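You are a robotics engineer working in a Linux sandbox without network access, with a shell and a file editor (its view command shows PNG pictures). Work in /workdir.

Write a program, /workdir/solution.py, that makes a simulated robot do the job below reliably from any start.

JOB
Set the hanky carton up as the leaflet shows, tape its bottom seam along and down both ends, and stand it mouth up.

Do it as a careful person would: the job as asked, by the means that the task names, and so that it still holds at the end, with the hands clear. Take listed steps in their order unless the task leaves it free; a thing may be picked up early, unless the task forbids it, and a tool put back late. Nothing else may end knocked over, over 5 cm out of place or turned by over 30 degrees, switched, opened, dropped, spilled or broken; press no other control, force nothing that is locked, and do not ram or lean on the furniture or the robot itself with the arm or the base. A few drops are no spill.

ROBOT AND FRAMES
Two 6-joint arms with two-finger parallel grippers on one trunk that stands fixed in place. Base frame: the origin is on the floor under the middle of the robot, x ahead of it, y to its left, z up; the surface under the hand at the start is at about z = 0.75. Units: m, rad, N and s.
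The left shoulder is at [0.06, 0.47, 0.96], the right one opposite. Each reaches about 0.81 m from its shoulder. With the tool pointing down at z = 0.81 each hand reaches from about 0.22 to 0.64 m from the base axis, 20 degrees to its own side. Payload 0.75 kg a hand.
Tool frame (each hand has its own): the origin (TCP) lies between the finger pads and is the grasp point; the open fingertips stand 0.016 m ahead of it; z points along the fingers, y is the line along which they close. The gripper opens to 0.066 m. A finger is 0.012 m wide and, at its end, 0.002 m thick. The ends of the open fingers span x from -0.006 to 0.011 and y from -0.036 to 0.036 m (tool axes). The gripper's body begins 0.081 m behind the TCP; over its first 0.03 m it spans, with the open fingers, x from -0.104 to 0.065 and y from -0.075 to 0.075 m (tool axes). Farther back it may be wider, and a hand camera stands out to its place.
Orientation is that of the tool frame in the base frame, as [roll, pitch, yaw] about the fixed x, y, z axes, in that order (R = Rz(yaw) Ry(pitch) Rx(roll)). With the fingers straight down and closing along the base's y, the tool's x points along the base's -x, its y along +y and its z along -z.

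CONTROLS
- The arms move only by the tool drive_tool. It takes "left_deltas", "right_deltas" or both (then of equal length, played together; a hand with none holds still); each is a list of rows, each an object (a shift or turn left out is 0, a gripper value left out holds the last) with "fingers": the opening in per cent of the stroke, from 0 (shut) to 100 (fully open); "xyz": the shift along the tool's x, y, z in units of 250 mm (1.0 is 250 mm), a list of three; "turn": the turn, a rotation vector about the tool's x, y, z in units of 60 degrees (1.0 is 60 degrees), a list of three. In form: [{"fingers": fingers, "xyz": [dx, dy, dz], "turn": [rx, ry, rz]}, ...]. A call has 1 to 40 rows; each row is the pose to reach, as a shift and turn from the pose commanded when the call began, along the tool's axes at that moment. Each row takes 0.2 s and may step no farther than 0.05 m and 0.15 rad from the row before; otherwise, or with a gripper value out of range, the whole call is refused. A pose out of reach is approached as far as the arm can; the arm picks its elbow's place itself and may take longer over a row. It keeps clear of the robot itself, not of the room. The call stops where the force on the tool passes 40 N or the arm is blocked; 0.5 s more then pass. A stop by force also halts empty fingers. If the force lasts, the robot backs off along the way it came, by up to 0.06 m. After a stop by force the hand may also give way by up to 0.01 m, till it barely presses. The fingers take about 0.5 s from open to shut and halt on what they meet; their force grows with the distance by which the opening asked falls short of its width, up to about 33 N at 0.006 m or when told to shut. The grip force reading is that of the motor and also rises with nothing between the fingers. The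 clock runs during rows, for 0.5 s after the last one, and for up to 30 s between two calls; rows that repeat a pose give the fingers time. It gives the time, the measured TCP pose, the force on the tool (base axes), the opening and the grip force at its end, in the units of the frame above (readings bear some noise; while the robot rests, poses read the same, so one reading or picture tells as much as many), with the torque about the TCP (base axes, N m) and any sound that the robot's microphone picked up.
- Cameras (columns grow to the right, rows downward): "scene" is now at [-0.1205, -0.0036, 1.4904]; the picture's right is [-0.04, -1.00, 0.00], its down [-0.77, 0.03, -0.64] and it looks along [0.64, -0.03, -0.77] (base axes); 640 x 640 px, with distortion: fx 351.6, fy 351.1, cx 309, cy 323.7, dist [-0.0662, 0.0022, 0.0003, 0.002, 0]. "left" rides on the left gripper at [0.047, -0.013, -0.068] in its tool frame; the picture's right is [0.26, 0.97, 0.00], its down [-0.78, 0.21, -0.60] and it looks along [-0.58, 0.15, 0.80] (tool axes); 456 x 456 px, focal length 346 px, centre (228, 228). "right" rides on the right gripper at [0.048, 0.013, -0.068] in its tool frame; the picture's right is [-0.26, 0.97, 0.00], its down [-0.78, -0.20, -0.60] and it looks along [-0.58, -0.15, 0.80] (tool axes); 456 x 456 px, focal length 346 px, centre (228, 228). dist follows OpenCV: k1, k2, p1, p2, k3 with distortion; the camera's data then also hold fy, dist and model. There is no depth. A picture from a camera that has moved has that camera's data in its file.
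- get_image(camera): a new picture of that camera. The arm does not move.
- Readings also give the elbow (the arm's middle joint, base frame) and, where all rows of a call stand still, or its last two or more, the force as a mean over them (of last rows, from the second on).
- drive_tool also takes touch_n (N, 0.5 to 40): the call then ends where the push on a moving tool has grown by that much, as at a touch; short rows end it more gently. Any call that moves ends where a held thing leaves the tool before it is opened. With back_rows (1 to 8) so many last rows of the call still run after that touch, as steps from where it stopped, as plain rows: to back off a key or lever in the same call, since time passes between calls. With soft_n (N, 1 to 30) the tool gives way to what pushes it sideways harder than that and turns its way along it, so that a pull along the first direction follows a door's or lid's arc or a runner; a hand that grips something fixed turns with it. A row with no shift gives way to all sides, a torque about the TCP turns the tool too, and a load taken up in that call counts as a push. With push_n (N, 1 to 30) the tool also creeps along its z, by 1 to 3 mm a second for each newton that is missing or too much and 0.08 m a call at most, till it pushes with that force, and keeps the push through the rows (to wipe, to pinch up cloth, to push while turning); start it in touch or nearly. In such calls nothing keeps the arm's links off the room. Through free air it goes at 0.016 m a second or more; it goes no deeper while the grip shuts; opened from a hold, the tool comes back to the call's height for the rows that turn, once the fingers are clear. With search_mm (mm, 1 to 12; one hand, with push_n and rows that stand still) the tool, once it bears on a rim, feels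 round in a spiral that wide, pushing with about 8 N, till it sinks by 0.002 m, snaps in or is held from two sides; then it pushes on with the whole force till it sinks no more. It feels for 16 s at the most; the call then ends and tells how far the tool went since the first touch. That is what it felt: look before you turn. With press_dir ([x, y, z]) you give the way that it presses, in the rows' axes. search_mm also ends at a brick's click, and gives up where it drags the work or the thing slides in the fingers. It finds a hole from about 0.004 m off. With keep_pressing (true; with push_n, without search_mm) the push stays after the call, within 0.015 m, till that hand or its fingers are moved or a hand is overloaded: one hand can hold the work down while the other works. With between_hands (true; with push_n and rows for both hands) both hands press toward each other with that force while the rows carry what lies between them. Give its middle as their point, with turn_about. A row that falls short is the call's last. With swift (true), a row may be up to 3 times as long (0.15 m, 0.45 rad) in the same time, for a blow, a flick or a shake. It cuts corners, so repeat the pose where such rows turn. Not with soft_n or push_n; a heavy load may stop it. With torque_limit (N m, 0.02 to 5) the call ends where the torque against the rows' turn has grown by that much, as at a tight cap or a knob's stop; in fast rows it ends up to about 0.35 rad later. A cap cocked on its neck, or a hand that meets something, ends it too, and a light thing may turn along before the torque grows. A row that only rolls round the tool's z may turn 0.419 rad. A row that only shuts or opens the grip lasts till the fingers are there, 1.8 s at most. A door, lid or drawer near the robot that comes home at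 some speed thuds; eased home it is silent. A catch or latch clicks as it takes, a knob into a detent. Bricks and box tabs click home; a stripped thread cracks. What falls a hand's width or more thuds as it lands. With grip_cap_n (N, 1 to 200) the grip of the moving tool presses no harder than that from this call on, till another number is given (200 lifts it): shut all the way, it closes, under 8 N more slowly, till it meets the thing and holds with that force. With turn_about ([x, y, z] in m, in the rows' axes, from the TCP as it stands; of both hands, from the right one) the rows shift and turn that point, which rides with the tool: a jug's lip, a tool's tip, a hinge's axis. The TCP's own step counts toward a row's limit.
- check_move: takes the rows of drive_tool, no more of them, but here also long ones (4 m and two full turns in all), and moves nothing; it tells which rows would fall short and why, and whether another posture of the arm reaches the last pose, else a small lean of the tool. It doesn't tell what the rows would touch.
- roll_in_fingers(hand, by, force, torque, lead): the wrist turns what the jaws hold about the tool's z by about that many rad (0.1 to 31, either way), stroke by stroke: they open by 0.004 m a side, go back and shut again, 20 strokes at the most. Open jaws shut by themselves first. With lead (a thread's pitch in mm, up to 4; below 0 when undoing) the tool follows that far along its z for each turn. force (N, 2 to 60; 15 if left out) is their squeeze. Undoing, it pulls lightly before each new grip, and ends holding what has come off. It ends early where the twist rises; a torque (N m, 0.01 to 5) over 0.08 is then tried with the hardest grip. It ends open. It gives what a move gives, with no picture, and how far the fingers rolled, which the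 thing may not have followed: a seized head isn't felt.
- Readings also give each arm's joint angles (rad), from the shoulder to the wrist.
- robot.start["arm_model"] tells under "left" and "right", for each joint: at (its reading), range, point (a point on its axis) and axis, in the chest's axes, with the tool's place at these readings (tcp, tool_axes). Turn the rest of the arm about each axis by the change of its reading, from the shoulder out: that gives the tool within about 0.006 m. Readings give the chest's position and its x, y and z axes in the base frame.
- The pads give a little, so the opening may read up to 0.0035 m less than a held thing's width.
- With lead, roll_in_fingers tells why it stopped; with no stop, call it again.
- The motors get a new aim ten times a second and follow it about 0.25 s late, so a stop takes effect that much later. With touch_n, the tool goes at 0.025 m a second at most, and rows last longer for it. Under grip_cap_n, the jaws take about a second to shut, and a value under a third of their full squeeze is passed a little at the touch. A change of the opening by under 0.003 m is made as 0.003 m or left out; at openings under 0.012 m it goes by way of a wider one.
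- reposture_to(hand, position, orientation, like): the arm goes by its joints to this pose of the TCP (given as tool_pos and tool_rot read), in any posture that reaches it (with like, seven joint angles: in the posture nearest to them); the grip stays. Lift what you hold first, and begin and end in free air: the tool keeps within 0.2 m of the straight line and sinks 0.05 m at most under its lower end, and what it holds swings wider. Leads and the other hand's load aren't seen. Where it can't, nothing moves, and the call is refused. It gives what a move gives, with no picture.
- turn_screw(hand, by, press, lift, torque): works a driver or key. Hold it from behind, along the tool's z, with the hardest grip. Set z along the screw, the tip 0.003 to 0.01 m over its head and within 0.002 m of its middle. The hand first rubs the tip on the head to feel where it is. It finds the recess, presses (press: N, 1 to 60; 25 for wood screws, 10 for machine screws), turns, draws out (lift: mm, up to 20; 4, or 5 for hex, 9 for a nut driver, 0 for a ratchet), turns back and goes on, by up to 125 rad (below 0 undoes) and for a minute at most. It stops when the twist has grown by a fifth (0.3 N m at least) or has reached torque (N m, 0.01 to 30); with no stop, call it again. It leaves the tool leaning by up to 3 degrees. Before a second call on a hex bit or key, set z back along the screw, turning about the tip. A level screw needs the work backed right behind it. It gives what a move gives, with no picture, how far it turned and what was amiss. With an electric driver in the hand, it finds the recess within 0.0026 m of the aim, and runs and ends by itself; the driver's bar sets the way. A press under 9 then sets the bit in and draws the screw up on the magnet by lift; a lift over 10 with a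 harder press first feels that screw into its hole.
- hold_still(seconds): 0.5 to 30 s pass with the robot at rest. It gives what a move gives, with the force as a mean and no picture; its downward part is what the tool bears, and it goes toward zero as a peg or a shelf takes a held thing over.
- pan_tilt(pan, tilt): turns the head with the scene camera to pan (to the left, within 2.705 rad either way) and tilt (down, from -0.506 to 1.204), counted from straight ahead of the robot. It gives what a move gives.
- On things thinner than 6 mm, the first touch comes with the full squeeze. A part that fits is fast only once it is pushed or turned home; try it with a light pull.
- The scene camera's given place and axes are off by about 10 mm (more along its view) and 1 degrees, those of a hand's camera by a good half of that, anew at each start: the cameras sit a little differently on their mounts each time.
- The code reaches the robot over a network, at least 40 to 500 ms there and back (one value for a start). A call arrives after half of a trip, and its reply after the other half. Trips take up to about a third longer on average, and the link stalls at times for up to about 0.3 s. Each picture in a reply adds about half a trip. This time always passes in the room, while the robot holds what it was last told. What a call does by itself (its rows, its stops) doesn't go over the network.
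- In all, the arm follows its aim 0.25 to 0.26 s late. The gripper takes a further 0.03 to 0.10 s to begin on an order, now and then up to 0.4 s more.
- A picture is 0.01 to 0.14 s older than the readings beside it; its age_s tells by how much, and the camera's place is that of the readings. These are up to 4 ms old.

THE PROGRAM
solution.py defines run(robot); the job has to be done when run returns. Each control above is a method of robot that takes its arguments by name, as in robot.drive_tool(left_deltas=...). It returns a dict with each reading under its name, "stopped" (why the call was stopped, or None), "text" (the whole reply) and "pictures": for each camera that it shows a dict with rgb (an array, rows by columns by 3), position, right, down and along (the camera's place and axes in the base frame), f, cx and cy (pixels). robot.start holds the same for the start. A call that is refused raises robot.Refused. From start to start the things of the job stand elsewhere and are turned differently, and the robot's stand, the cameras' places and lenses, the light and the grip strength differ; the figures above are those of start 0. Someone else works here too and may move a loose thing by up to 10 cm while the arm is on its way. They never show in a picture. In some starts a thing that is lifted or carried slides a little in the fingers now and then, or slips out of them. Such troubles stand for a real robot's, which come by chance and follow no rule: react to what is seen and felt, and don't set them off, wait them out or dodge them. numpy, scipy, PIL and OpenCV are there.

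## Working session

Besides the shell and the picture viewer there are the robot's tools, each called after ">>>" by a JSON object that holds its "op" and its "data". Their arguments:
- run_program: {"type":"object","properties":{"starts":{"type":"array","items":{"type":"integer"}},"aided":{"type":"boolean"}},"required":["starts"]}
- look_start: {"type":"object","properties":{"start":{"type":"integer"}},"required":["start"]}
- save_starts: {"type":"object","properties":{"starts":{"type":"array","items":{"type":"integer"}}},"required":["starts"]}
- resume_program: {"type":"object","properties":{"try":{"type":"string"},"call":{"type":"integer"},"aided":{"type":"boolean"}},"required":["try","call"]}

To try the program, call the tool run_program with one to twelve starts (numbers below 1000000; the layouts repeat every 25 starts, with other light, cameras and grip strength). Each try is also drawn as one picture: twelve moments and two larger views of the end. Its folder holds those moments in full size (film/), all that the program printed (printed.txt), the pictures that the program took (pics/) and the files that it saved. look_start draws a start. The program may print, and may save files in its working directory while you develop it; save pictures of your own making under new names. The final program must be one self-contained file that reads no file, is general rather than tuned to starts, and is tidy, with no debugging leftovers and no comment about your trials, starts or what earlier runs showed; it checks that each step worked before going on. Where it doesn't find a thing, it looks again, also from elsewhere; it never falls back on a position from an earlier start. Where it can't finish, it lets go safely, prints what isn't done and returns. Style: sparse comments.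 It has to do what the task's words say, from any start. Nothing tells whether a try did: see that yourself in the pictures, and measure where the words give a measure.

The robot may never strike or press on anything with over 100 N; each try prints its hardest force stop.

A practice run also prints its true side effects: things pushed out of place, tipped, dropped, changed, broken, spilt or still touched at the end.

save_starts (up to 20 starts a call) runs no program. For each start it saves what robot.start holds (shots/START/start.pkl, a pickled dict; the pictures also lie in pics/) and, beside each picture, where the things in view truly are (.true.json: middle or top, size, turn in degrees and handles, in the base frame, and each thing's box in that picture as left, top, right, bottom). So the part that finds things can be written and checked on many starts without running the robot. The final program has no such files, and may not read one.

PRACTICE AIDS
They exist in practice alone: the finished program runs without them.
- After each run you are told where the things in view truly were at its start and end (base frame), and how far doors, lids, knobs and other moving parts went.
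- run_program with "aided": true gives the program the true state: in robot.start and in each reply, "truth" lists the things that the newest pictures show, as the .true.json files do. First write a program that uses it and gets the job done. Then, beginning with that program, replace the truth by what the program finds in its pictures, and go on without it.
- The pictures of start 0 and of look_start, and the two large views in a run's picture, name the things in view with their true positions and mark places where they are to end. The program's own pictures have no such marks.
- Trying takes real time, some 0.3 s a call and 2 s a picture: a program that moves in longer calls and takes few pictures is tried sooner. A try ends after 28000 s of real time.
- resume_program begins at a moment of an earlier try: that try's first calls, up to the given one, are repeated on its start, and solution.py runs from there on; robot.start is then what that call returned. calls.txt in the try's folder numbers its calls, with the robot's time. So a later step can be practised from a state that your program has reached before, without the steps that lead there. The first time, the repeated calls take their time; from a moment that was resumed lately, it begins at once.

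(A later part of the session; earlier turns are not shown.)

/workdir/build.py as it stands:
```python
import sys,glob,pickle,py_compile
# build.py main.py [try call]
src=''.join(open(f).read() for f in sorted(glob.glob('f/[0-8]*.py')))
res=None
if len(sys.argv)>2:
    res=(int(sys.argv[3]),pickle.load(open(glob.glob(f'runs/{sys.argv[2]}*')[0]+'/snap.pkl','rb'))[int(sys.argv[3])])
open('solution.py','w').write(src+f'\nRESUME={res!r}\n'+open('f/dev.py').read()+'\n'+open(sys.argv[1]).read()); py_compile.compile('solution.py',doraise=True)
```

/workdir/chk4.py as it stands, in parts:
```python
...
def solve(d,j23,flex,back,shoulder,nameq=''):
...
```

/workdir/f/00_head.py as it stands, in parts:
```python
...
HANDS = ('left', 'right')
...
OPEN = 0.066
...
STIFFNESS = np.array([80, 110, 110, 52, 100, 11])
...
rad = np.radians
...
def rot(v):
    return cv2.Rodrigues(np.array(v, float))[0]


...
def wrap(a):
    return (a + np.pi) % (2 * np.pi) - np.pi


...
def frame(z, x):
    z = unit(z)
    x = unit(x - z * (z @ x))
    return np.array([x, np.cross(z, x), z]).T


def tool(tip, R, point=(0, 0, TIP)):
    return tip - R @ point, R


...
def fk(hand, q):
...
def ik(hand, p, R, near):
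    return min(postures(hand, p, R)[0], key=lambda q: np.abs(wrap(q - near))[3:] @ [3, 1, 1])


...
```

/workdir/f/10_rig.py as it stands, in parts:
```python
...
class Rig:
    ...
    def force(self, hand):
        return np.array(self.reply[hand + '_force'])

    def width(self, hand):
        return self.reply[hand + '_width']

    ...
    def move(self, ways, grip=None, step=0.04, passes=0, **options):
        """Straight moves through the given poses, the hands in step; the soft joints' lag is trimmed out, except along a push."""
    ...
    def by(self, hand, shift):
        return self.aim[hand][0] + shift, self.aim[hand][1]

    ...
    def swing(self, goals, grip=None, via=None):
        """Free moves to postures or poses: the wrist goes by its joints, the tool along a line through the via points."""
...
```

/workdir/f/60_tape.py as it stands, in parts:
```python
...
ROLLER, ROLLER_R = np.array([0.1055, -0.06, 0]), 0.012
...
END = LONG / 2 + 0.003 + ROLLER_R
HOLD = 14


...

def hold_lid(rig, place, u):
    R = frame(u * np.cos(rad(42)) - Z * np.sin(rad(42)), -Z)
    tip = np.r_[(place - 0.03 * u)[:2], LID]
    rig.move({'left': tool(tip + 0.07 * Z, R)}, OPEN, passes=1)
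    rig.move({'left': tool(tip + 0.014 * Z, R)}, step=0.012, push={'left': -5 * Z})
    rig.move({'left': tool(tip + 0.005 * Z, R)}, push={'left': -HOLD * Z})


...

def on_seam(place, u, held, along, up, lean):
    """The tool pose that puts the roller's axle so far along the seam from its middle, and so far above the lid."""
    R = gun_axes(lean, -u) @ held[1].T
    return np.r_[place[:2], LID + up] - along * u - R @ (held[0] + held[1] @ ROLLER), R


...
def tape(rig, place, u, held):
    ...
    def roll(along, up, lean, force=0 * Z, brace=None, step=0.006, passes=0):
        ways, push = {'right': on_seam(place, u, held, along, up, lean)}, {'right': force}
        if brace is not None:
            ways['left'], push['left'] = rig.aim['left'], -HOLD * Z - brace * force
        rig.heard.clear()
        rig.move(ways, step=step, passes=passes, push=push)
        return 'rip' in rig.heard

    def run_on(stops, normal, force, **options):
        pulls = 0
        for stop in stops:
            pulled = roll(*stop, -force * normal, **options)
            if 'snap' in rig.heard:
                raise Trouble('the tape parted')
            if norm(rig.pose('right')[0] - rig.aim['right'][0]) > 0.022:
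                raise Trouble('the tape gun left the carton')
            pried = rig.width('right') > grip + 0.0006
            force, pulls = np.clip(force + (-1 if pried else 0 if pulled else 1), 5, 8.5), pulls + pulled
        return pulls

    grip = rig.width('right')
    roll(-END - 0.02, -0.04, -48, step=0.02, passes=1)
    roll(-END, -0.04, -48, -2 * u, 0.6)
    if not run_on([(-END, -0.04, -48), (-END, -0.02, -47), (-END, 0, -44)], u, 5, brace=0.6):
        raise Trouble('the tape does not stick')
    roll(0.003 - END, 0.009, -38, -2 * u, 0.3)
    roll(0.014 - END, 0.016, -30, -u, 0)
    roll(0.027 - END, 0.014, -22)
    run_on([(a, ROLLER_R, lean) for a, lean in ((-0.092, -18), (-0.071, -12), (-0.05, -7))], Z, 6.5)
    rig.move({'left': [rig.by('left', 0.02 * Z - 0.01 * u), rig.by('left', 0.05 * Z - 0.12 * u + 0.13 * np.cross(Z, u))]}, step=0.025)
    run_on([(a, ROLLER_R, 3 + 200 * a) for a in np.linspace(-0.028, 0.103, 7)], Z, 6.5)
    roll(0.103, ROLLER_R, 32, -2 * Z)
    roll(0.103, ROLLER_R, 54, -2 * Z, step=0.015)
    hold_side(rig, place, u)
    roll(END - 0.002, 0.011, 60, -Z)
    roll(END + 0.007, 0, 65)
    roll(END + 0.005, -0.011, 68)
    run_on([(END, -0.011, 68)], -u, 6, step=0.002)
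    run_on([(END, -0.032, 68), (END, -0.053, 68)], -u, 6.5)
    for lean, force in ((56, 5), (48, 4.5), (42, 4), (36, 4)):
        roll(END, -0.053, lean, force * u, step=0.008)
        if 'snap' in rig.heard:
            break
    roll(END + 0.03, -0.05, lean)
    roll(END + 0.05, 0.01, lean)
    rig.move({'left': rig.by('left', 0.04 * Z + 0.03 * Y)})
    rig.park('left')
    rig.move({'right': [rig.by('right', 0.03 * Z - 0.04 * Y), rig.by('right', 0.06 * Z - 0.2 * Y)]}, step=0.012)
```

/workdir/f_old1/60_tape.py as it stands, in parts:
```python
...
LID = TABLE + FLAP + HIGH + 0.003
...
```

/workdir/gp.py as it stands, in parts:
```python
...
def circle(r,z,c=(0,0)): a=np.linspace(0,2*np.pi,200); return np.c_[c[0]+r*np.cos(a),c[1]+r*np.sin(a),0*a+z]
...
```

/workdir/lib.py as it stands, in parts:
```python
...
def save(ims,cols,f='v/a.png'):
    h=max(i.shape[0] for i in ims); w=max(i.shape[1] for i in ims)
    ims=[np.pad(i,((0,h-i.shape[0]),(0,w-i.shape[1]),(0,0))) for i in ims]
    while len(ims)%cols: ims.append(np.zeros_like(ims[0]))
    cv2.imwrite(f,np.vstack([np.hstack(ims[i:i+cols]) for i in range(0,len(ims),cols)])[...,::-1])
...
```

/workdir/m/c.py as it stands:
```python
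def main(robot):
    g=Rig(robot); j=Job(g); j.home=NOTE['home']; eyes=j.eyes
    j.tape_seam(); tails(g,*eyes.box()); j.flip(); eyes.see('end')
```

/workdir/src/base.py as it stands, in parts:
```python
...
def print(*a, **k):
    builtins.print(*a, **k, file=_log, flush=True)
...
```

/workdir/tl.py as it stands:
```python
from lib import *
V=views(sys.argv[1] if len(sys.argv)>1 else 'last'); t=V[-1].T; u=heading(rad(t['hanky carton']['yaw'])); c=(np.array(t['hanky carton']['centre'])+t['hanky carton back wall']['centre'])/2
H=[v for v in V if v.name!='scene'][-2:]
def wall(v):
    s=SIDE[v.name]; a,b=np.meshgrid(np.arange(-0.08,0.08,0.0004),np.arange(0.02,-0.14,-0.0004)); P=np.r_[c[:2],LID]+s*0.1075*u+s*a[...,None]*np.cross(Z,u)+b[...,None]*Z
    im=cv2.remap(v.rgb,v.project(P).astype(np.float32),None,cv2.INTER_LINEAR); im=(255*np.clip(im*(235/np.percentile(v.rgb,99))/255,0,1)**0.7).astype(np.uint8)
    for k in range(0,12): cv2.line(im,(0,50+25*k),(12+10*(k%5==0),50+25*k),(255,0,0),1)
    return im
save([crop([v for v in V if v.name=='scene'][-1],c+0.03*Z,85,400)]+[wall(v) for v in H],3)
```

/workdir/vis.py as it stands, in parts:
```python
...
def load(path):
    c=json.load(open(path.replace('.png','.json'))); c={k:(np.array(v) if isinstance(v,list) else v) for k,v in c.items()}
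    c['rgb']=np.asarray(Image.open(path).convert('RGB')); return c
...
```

```bash
cd /workdir && ./L | cut -c1-140 | grep -v '^[0-9]* see gun' | head -62; python3 tl.py
```

```text
/workdir/runs/063_start17
181 250s sw r[432 -355 1132] e[-2 -1 3] F[-0 1 -2] w12 W=89 bB=45 fB=49 lB=90 rB=92 [378 -145 875] -45/90
182 250s see box [429 -95 875] -45 v[-0. -0. -1.] W=89 bB=45 fB=49 lB=90 rB=92 
-- hold_lid
184 252s m l[400 -64 1012] e[0 1 -1] F[-1 3 -0] W=89 bB=45 fB=49 lB=90 rB=92 [378 -145 875] -45/90
185 254s m l[398 -64 950] e[-2 1 -7] F[1 -1 12] W=89 bB=89 fB=90 lB=90 rB=92 [378 -146 875] -45/90
186 255s m l[397 -66 949] e[-2 -1 0] F[-0 0 34] W=89 bB=90 fB=90 lB=91 rB=92 [378 -146 875] -45/90
188 261s sw r[494 -448 913] e[1 2 0] F[-0 -1 1] w12 W=89 bB=90 fB=91 lB=95 rB=92 [378 -146 875] -45/90
-- take_gun
190 262s m r[494 -448 814] e[1 3 1] F[2 -0 2] W=89 bB=90 fB=91 lB=95 rB=92 [378 -146 875] -45/90
191 263s m r[493 -449 772] e[0 2 -1] F[-1 -1 1] W=89 bB=90 fB=91 lB=95 rB=92 [378 -146 875] -45/90
192 265s g r[494 -448 772] e[1 3 -1] F[-2 -1 4] w22 W=89 bB=90 fB=91 lB=95 rB=92 [378 -146 875] -45/90
193 265s see box [429 -95 875] -46 v[-0. -0. -1.] W=89 bB=90 fB=91 lB=95 rB=92 
194 267s m r[495 -447 917] e[2 4 4] F[1 -0 -7] p0.0 w21.8 T0.23  W=89 [378 -146 875] -45/90
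195 273s sw r[629 -292 1099] e[-1 1 5] F[-7 0 -5] p0.0 w21.8 T0.23  W=89 [378 -146 875] -45/90
   held: shift [-5 5 8] rot [ 0.6 15.7  0.4]
-- tape
199 276s m r[643 -294 993] e[1 1 2] F[4 -0 -4] p0.0 w21.8 T0.12  W=89 [378 -146 875] -45/90
200 277s m r[630 -284 987] e[2 -4 -5] F[12 -2 -4] p2.0 w21.8 T0.51 rip l[400 -63 949] e[1 2 0] F[-2 3 34] W=89 [378 -146 875] -45/90
201 278s m r[629 -284 988] e[1 -3 -3] F[6 -4 -6] p5.0 w21.8 T0.81  l[403 -64 949] e[4 2 0] F[-4 6 32] W=89 [378 -146 875] -45/90
202 279s m r[628 -283 1011] e[2 -4 -3] F[4 -4 -7] p6.0 w21.8 T0.82 rip l[403 -64 949] e[3 1 0] F[-3 6 30] W=89 [378 -146 875] -45/90
203 281s m r[617 -262 1045] e[-5 14 3] F[1 -0 -6] p6.0 w21.8 T0.20 rip,rip l[400 -66 949] e[1 -1 0] F[-3 4 33] W=89 [378 -146 875] -45/90
204 282s m r[608 -259 1069] e[-4 6 4] F[10 1 -1] p2.0 w21.8 T0.17  l[398 -68 949] e[-2 -3 0] F[2 -2 34] W=89 [378 -146 875] -45/90
205 284s m r[590 -240 1090] e[-1 3 -0] F[9 1 -2] p1.0 w21.8 T0.09  l[396 -68 949] e[-3 -3 0] F[-0 -1 35] W=89 [378 -146 875] -45/90
206 286s m r[568 -220 1106] e[0 -1 4] F[8 2 -1] p0.0 w21.8 T0.09  W=89 [378 -146 875] -45/90
207 287s m r[562 -215 1107] e[3 -5 1] F[4 0 7] p6.5 w22.1 T0.86  W=89 [376 -148 875] -45/90
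208 289s m r[535 -186 1111] e[3 -3 -3] F[4 0 9] p7.5 w22.4 T0.83 rip W=89 [363 -160 872] -45/90
209 291s m r[510 -161 1118] e[2 -3 -1] F[5 0 9] p7.5 w22.4 T0.65  W=89 [363 -161 872] -45/90
210 293s m l[407 114 1003] e[-2 2 5] F[2 -2 0] W=89 [358 -120 875] -50/90
211 295s m r[484 -133 1124] e[1 -1 2] F[4 1 8] p6.5 w22.6 T0.53 rip W=89 [358 -121 875] -50/90
212 297s m r[459 -108 1128] e[1 -2 4] F[2 1 5] p5.5 w22.6 T0.40 rip W=89 [357 -121 875] -50/90
213 299s m r[434 -82 1131] e[1 -1 5] F[-3 -4 3] p5.0 w22.6 T0.26 rip W=89 [357 -121 875] -50/90
214 300s m r[413 -57 1132] e[5 -1 6] F[-1 -3 6] p5.0 w21.8 T0.22 rip W=89 [357 -122 875] -50/90
215 302s m r[388 -32 1131] e[4 -2 5] F[-1 -4 6] p5.0 w21.8 T0.23 rip W=89 [356 -122 875] -50/90
216 304s m r[362 -6 1128] e[4 -1 5] F[-1 -5 6] p5.0 w21.8 T0.43 rip W=89 [356 -122 875] -50/90
217 306s m r[338 20 1124] e[4 -1 3] F[-1 -5 7] p5.0 w21.8 T0.58 rip W=89 [356 -122 875] -50/90
218 308s m r[316 39 1117] e[-1 0 5] F[-1 -5 0] p2.0 w21.8 T0.20  W=89 [356 -122 875] -50/90
219 309s m r[274 81 1074] e[-3 1 1] F[-0 -6 -2] p2.0 w21.8 T0.24  W=89 [357 -121 875] -50/90
-- hold_side
220 312s sw l[442 -50 978] e[-2 1 0] F[-6 5 0] w0 W=89 [357 -121 875] -50/90
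221 313s m l[442 -50 952] e[-1 1 1] F[0 0 2] W=89 [357 -121 875] -50/90
222 314s m l[442 -52 949] e[-2 -1 4] F[2 -2 21] W=89 [357 -121 875] -50/90
223 316s m r[259 100 1061] e[2 0 2] F[-0 -9 -3] p1.0 w21.8 T0.14  W=89 [357 -121 875] -50/90
224 317s m r[246 112 1044] e[1 -1 9] F[-0 -6 0] p0.0 w21.8 T0.40 rip W=89 [356 -122 875] -50/90
225 319s m r[241 116 1024] e[-1 1 8] F[0 -6 4] p0.0 w22.1 T0.91  W=89 [353 -125 874] -50/90
226 320s m r[266 107 1016] e[20 -5 1] F[-2 10 3] p6.0 w22.6 T0.95 rip W=89 [350 -127 874] -50/90
227 321s m r[265 106 1010] e[19 -6 16] F[-0 -2 4] p6.5 w22.6 T0.99  W=89 [348 -128 873] -50/90
ENDED Trouble('the tape gun left the carton')
```

```bash
cd /workdir && python3 - <<'E'
from lib import *
for n,rep,sent,rows in pickle.load(open('runs/063_start17/rec.pkl','rb')):
    if n in (183,184,185,186,221,222):
        q=np.delete(rep['left_joint angles'],2); qs=ik('left',*sent['left'],q); J=fk('left',q)[2]
        w=np.r_[rep['left_force'],rep['left_wrist_torque']]
        dq=wrap(qs-q); print(n,'dq',np.degrees(dq).round(2),'K dq',(STIFFNESS*dq).round(1),'tau',(-w@J).round(1),'lever z',J[2].round(2),'Fmodel',-np.linalg.solve(J.T,STIFFNESS*dq)[:3].round(0),w[:3])
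        C=J[:3]@np.diag(1/STIFFNESS)@J[:3].T; print('   kz',round(0.001/C[2,2],2))
E
```

```text
183 dq [-0.25  0.64 -0.29 -0.15 -0.14 -0.41] K dq [-0.4  1.2 -0.6 -0.1 -0.2 -0.1] tau [-0.3  1.   0.7 -0.   0.2 -0. ] lever z [-0.   -0.64 -0.45 -0.04 -0.14 -0.  ] Fmodel [-4.  6.  0.] [-0.2 -0.6  1.7]
   kz 0.17
184 dq [-0.17  0.59 -0.75  0.5  -0.02 -1.22] K dq [-0.2  1.1 -1.4  0.5 -0.  -0.2] tau [ 0.2 -0.2 -0.8 -0.  -0.5 -0. ] lever z [-0.   -0.64 -0.45 -0.04 -0.14  0.  ] Fmodel [-9. 11. -4.] [-1.2  2.6 -0.5]
   kz 0.17
185 dq [-0.26  1.71  0.67  1.19  0.45 -1.41] K dq [-0.4  3.3  1.3  1.1  0.8 -0.3] tau [ 0.3  7.8  5.5  0.4  1.6 -0.1] lever z [-0.   -0.64 -0.43 -0.03 -0.13 -0.  ] Fmodel [-8.  6. -0.] [ 0.9 -0.9 12.2]
   kz 0.18
186 dq [-0.42  5.46  2.37  2.47  1.62 -2.69] K dq [-0.6 10.5  4.5  2.2  2.8 -0.5] tau [-0.  22.2 15.   1.1  4.4 -0.1] lever z [-0.   -0.64 -0.43 -0.03 -0.13 -0.  ] Fmodel [-19.  16.   3.] [-0.3  0.2 34.5]
   kz 0.18
221 dq [-0.02  1.14 -1.19 -0.34  0.4   0.81] K dq [-0.   2.2 -2.3 -0.3  0.7  0.2] tau [ 0.2  1.4  0.8 -0.2  0.1  0. ] lever z [-0.   -0.64 -0.37  0.14 -0.03  0.  ] Fmodel [-31.  26.  -6.] [0.4 0.1 2.3]
   kz 0.19
222 dq [-0.09  3.59 -0.24 -3.01  0.9   1.09] K dq [-0.1  6.9 -0.5 -2.7  1.6  0.2] tau [-0.1 13.6  8.3 -3.2  1.   0. ] lever z [-0.   -0.64 -0.37  0.14 -0.03  0.  ] Fmodel [-42.  35.  -2.] [ 1.6 -2.1 21.2]
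   kz 0.19
```

```bash
cd /workdir && cat > fk2.py <<'E'
from lib import *
import matplotlib
E
python3 - <<'E'
from lib import *
im=np.full((2*260,6*210,3),255,np.uint8); cols=[(255,0,0),(0,150,0),(0,0,255),(200,120,0),(160,0,160),(0,160,160)]
for ci,pat in enumerate((['059_start17','061*','062*','063*'],['059_start0','060*'],['059_start3'],['053*','058*'],['059_start1'],['059_start7'])):
  for d in sum([glob.glob('runs/'+p) for p in pat],[]):
    for n,rep,sent,rows in pickle.load(open(d+'/rec.pkl','rb')):
        for hi,h in enumerate(HANDS):
            if h not in rows: continue
            q=np.delete(rep[h+'_joint angles'],2); qs=ik(h,*sent[h],q); J=fk(h,q)[2]
            if abs(q[4])<0.3: continue
            tau=-np.r_[rep[h+'_force'],rep[h+'_wrist_torque']]@J; dq=np.degrees(wrap(qs-q))
            for j in range(6):
                S=(10,22,16,4,5,1.5)[j]
                cv2.circle(im,(int(210*j+105+dq[j]*15),int(260*hi+130-tau[j]/S*125)),1,cols[ci],-1)
for j in range(6):
    S=(10,22,16,4,5,1.5)[j]
    for hi in range(2):
        k=STIFFNESS[j]*rad(6.5)/S*125; cv2.line(im,(210*j+105-98,int(260*hi+130+k)),(210*j+105+98,int(260*hi+130-k)),(0,0,0),1); cv2.line(im,(210*j,260*hi+130),(210*j+200,260*hi+130),(180,180,180)); cv2.line(im,(210*j+105,260*hi),(210*j+105,260*hi+255),(180,180,180))
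save([im],1)
E
```

```text
(no output)
```

View /workdir/v/a.png

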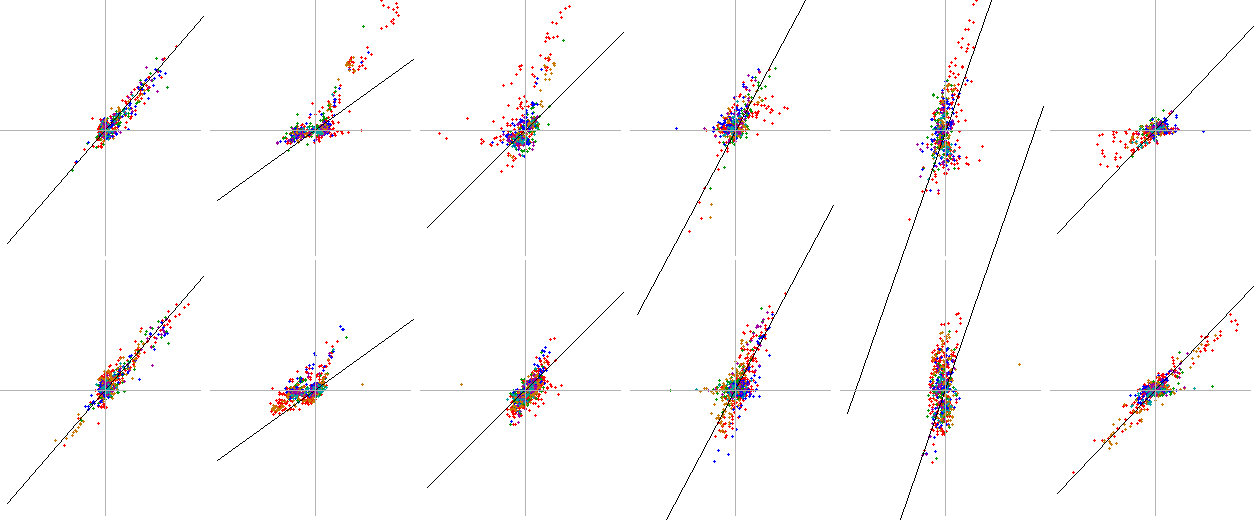

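```bash
cd /workdir && python3 - <<'E'
s=open('f/60_tape.py').read()
s=s.replace("HOLD = 14\n","")
a=s.index("def hold_lid"); b=s.index("def on_seam")
s=s[:a]+'''def lean_on(rig, pose, force):
    push = force / 4
    for _ in range(4):
        rig.move({'left': pose}, step=0.012, push={'left': -push * Z})
        miss = force - rig.force('left')[2]
        if abs(miss) < 3:
            break
        push = np.clip(push + miss / 2.5, 0.5, force)


def hold_lid(rig, place, u):
    R = frame(u * np.cos(rad(42)) - Z * np.sin(rad(42)), -Z)
    tip = np.r_[(place - 0.035 * u)[:2], LID]
    rig.move({'left': tool(tip + 0.07 * Z, R)}, OPEN, passes=1)
    lean_on(rig, tool(tip + 0.005 * Z, R), 21)


def hold_side(rig, place, u):
    """Holds the lid beside the seam, out of the gun's way."""
    v = np.cross(Z, u)
    R = frame(rot(Z * rad(28)) @ -v - Z * np.tan(rad(38)), -Z)
    tip = np.r_[(place - 0.015 * u + 0.03 * v)[:2], LID]
    rig.swing({'left': tool(tip + 0.035 * Z, R)}, 0, {'left': [tip + 0.06 * Z + 0.08 * v - 0.06 * u]})
    lean_on(rig, tool(tip + 0.007 * Z, R), 15)


def lift_off(rig, away):
    rig.move({'left': rig.aim['left']})
    rig.move({'left': [rig.by('left', 0.025 * Z), rig.by('left', 0.05 * Z + away)]}, step=0.025)


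'''+s[b:]
s=s.replace("rig.aim['left'], -HOLD * Z - brace * force","rig.aim['left'], hold - brace * force")
s=s.replace("    grip = rig.width('right')\n","    grip, hold = rig.width('right'), rig.push['left']\n")
s=s.replace("rig.move({'left': [rig.by('left', 0.02 * Z - 0.01 * u), rig.by('left', 0.05 * Z - 0.12 * u + 0.13 * np.cross(Z, u))]}, step=0.025)","lift_off(rig, 0.13 * np.cross(Z, u) - 0.12 * u)")
s=s.replace("    rig.move({'left': rig.by('left', 0.04 * Z + 0.03 * Y)})\n","    lift_off(rig, 0.04 * Y)\n")
s=s.replace("(-1 if pried else 0 if pulled else 1), 5, 8.5)","(-1 if pried else 0 if pulled else 0.7), 4, 7)")
s=s.replace("(-END, 0, -44)], u, 5, brace","(-END, 0, -44)], u, 4, brace").replace("Z, 6.5)","Z, 4.5)").replace("-u, 6, step=0.002)","-u, 5, step=0.002)").replace("-u, 6.5)","-u, 5.5)")
s=s.replace("roll(0.103, ROLLER_R, 32, -2 * Z)","roll(0.103, ROLLER_R, 32, -1.5 * Z)").replace("54, -2 * Z, step","54, -1.5 * Z, step")
s=s.replace("0.011, 60, -Z)","0.011, 58, -Z)").replace("END + 0.007, 0, 65)","END + 0.007, 0, 61)").replace("-0.011, 68)","-0.011, 64)").replace("-0.032, 68), (END, -0.053, 68)","-0.032, 64), (END, -0.053, 64)").replace("((56, 5), (48, 4.5)","((55, 5), (48, 4.5)")
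open('f/60_tape.py','w').write(s)
E
python3 build.py m/c.py 059_start17 179
```

```text
(no output)
```

>>> {"op": "resume_program", "data": {"try": "059_start17", "call": 179, "aided": true}}

```text
start 17: the program ran to its end; ended at 371 s after 71 calls; force stops 0; side effects: none; picture: runs/064_start17/film.png
truly, at the start (base frame, m): hanky carton middle [0.453, -0.065, 0.751], turned 78.0 degrees; hanky carton back top flap middle [0.393, 0.091, 0.76], turned to 0.0 degrees (shut 90.0, open 0.0); hanky carton left wall middle [0.445, -0.099, 0.757], turned to 2.0 degrees (shut 90.0, open 0.0); blue tape gun middle [0.539, -0.448, 0.779], turned -18.0 degrees; hanky carton left top flap middle [0.36, -0.081, 0.757], turned to 0.0 degrees (shut 90.0, open 0.0); hanky carton front top flap middle [0.364, -0.046, 0.751], turned to 0.0 degrees (shut 90.0, open 0.0); hanky carton left bottom flap middle [0.531, -0.117, 0.757], turned to 0.0 degrees (shut 90.0, open 0.0); hanky carton back wall middle [0.481, 0.072, 0.76], turned to 178.0 degrees (shut 90.0, open 0.0); hanky carton back bottom flap middle [0.57, 0.053, 0.76], turned to 0.0 degrees (shut 90.0, open 0.0)
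truly, at the end (base frame, m): hanky carton middle [0.391, -0.155, 0.875], turned -44.0 degrees; hanky carton right wall middle [0.518, -0.179, 0.875], turned to 89.0 degrees (shut 90.0, open 0.0); hanky carton right bottom flap middle [0.493, -0.154, 0.926], turned to 91.7 degrees (shut 90.0, open 0.0); hanky carton right top flap middle [0.518, -0.178, 0.788], turned to 1.0 degrees (shut 90.0, open 0.0); hanky carton front bottom flap middle [0.415, -0.13, 0.93], turned to 90.3 degrees (shut 90.0, open 0.0); hanky carton back bottom flap middle [0.467, -0.08, 0.93], turned to 90.4 degrees (shut 90.0, open 0.0); hanky carton back wall middle [0.492, -0.054, 0.875], turned to 91.0 degrees (shut 90.0, open 0.0); hanky carton front top flap middle [0.391, -0.155, 0.785], turned to 1.0 degrees (shut 90.0, open 0.0); blue tape gun middle [0.541, -0.455, 0.779], turned -19.0 degrees; hanky carton left bottom flap middle [0.39, -0.056, 0.926], turned to 91.2 degrees (shut 90.0, open 0.0); hanky carton back top flap middle [0.491, -0.055, 0.785], turned to 1.4 degrees (shut 90.0, open 0.0); hanky carton left wall middle [0.365, -0.031, 0.875], turned to 89.0 degrees (shut 90.0, open 0.0); hanky carton left top flap middle [0.364, -0.03, 0.788], turned to -1.0 degrees (shut 90.0, open 0.0); carton leaflet middle [0.871, -0.144, 0.883], turned -74.0 degrees; new tape roll middle [0.655, 0.315, 0.774], turned -90.0 degrees; flat cup carton first short base flap middle [0.864, -0.521, 0.786], turned to 0.1 degrees (shut 90.0, open 0.0)
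truly, parts that move: hanky carton back top flap turns from 90 (shut) to 0 (open) degrees: 0 at the start, 0 to 1.4 on the way, 1.4 at the end; hanky carton left wall turns from 90 (shut) to 0 (open) degrees: 2 at the start, 2 to 89 on the way, 89 at the end; hanky carton left top flap turns from 90 (shut) to 0 (open) degrees: 0 at the start, -1.1 to 0 on the way, -1 at the end; hanky carton front top flap turns from 90 (shut) to 0 (open) degrees: 0 at the start, 0 to 1.7 on the way, 1 at the end; hanky carton left bottom flap turns from 90 (shut) to 0 (open) degrees: 0 at the start, 0 to 92.2 on the way, 91.2 at the end; hanky carton back wall turns from 90 (shut) to 0 (open) degrees: 178 at the start, 91 to 178 on the way, 91 at the end; hanky carton back bottom flap turns from 90 (shut) to 0 (open) degrees: 0 at the start, 0 to 90.5 on the way, 90.4 at the end; hanky carton front bottom flap turns from 90 (shut) to 0 (open) degrees: 49.3 at the start, 49.3 to 90.5 on the way, 90.3 at the end
```

```bash
cd /workdir && ./L | cut -c1-130 | grep -v '^[0-9]* see gun' | grep -E ' p[0-9]|held|!!|END|see|m l' | head -52; python3 tl.py
```

```text
182 250s see box [429 -95 875] -45 v[-0. -0. -1.] W=89 bB=45 fB=49 lB=90 rB=92 
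184 252s m l[395 -60 1011] e[-1 2 -3] F[-2 4 -1] W=89 bB=45 fB=49 lB=90 rB=92 [378 -145 875] -45/90
185 254s m l[394 -63 950] e[-2 -1 1] F[1 -1 16] W=89 bB=90 fB=90 lB=90 rB=92 [378 -145 875] -45/90
186 255s m l[394 -63 949] e[-2 -1 1] F[-0 1 21] W=89 bB=90 fB=90 lB=91 rB=92 [378 -145 875] -45/90
193 264s see box [429 -95 875] -45 v[-0. -0. -1.] W=89 bB=90 fB=90 lB=91 rB=92 
194 267s m r[495 -447 917] e[2 3 4] F[-0 1 -8] p0.0 w21.8 T0.27  W=89 [378 -145 875] -45/90
195 272s sw r[631 -291 1101] e[-1 1 7] F[-5 0 -5] p0.0 w21.8 T0.20  W=89 [378 -145 875] -45/90
   held: shift [-4 5 6] rot [1.  2.3 0.3]
199 275s m r[644 -294 994] e[1 1 2] F[2 1 -3] p0.0 w21.8 T0.19  W=89 [378 -145 875] -45/90
200 277s m r[631 -282 988] e[2 -2 -4] F[9 -1 -5] p2.0 w21.8 T0.39  l[398 -60 949] e[2 1 1] F[-1 4 19] W=89 [378 -145 875] -45/90
201 278s m r[630 -282 989] e[1 -1 -3] F[7 -3 -8] p4.0 w21.8 T0.56  l[399 -59 950] e[3 2 1] F[-1 3 18] W=89 [378 -145 875] -45/90
202 279s m r[629 -281 1012] e[1 -2 -3] F[5 -3 -8] p4.7 w21.8 T0.70 rip l[399 -60 950] e[3 1 1] F[-0 1 18] W=89 [378 -145 875] -45/
203 280s m r[617 -256 1044] e[-7 19 2] F[-0 1 -6] p4.7 w21.8 T0.16 rip l[396 -62 950] e[0 -1 1] F[1 -2 20] W=89 [378 -145 875] -45
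204 282s m r[609 -259 1068] e[-5 5 2] F[8 1 -4] p2.0 w21.8 T0.10  l[394 -64 949] e[-2 -2 1] F[1 -3 20] W=89 [378 -145 875] -45/90
205 284s m r[590 -240 1093] e[-2 4 2] F[8 1 -4] p1.0 w21.8 T0.10  l[394 -61 950] e[-2 1 1] F[0 0 19] W=89 [378 -145 875] -45/90
206 286s m r[568 -220 1107] e[-0 -0 4] F[6 2 -2] p0.0 w21.8 T0.12  W=89 [378 -145 875] -45/90
207 287s m r[561 -214 1106] e[1 -3 -1] F[6 0 3] p4.5 w21.8 T0.58  W=89 [378 -145 875] -45/90
208 289s m r[536 -187 1115] e[2 -3 -0] F[5 1 6] p5.2 w21.8 T0.63 rip W=89 [378 -145 875] -45/90
209 291s m r[509 -160 1121] e[1 -2 1] F[4 1 5] p5.2 w21.8 T0.41 rip W=89 [378 -145 875] -45/90
210 292s m l[393 -62 951] e[-3 -0 2] F[-2 4 3] W=89 [378 -145 875] -45/90
211 295s m l[401 117 1003] e[-3 2 5] F[2 -4 0] W=89 [378 -145 875] -45/90
212 296s m r[483 -134 1125] e[0 -2 2] F[4 1 4] p4.5 w21.8 T0.30 rip W=89 [378 -145 875] -45/90
213 298s m r[459 -108 1127] e[1 -0 2] F[4 3 5] p4.5 w21.8 T0.27 rip W=89 [378 -145 875] -45/90
214 300s m r[433 -84 1129] e[0 -2 3] F[3 0 3] p4.5 w21.8 T0.35 rip W=89 [378 -145 875] -45/90
215 302s m r[412 -58 1130] e[4 -2 3] F[-2 -4 5] p4.5 w21.8 T0.16 rip W=89 [379 -145 875] -45/90
216 304s m r[386 -33 1128] e[3 -2 2] F[-1 -4 5] p4.5 w21.8 T0.22 rip W=89 [379 -145 875] -45/90
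217 305s m r[360 -7 1126] e[2 -2 2] F[0 -4 4] p4.5 w21.8 T0.33 rip W=89 [379 -145 875] -45/90
218 307s m r[332 20 1123] e[-1 1 2] F[-1 -4 4] p4.5 w21.8 T0.39 rip W=89 [374 -141 879] -45/90
219 309s m r[315 37 1116] e[-1 -1 3] F[0 -4 -1] p1.5 w21.8 T0.17 rip W=89 [379 -145 875] -45/90
220 310s m r[273 79 1074] e[-2 1 1] F[-0 -5 -2] p1.5 w21.8 T0.12  W=89 [379 -145 875] -45/90
222 314s m l[441 -52 949] e[-2 -1 -1] F[2 -1 13] W=89 [379 -145 875] -45/90
223 316s m r[258 97 1063] e[-1 2 -0] F[-0 -4 -4] p1.0 w21.8 T0.26  W=89 [379 -145 875] -45/90
224 318s m r[246 106 1048] e[-2 0 3] F[0 -6 -4] p0.0 w21.8 T0.37  W=89 [379 -145 875] -45/90
225 319s m r[243 111 1029] e[-2 2 2] F[0 1 -4] p0.0 w21.8 T0.55  W=89 [379 -145 875] -45/90
226 320s m r[253 104 1019] e[4 -1 -8] F[-2 9 -5] p5.0 w21.8 T0.76 rip W=89 [389 -154 875] -44/90
227 322s m r[252 103 1007] e[4 -2 1] F[-4 2 -2] p5.5 w21.8 T0.74  W=89 [391 -155 875] -44/90
228 323s m r[253 102 987] e[5 -3 2] F[-4 4 -0] p6.2 w21.8 T0.79 rip W=89 [391 -155 875] -44/90
229 324s m r[266 90 1000] e[5 -2 -6] F[-2 9 -5] p5.0 w21.8 T0.59  W=89 [391 -156 875] -44/90
230 326s m r[278 76 1020] e[5 -4 -2] F[-2 7 -5] p4.5 w21.8 T0.52  W=89 [391 -156 875] -44/90
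231 327s m r[289 65 1033] e[5 -5 0] F[-2 7 -5] p4.0 w21.8 T0.44  W=89 [391 -156 875] -44/90
  !! 232 drive_tool heard: snap
232 328s m r[300 55 1042] e[5 -3 0] F[-2 8 -4] p4.0 w21.8 T0.40 snap W=89 [391 -155 875] -44/90
233 330s m r[273 79 1050] e[-2 -0 4] F[-0 -5 -4] p0.0 w21.8 T0.30  W=89 [391 -155 875] -44/90
234 333s m r[260 93 1106] e[-0 -0 1] F[0 -7 -6] p0.0 w21.8 T0.28  W=89 [391 -155 875] -44/90
235 334s m l[444 -49 950] e[0 2 -0] F[-5 3 0] W=89 [391 -155 875] -44/90
236 335s m l[444 -9 998] e[0 2 -2] F[6 -4 1] W=89 [391 -155 875] -44/90
238 343s m r[258 -106 1171] e[-2 0 6] F[0 4 -2] p0.0 w21.8 T0.25  W=89 [391 -155 875] -44/90
239 348s sw r[495 -448 919] e[2 3 6] F[0 1 -2] p0.0 w21.8 T0.44  W=89 [391 -155 875] -44/90
241 351s m r[497 -449 808] e[4 2 5] F[0 0 0] p0.0 w21.8 T0.35  W=89 [391 -155 875] -44/90
242 352s m r[496 -449 778] e[3 2 3] F[-1 -1 0] p0.0 w21.8 T0.43  W=89 [391 -155 875] -44/90
246 361s see box [441 -104 875] -45 v[-0. -0. -1.] W=89 bB=90 fB=90 lB=91 rB=92 
  !! 250 drive_tool right hand out of reach, approached as far as the arm can: row 15 (row 15: joint 5 at its end (1 is at the sho
```

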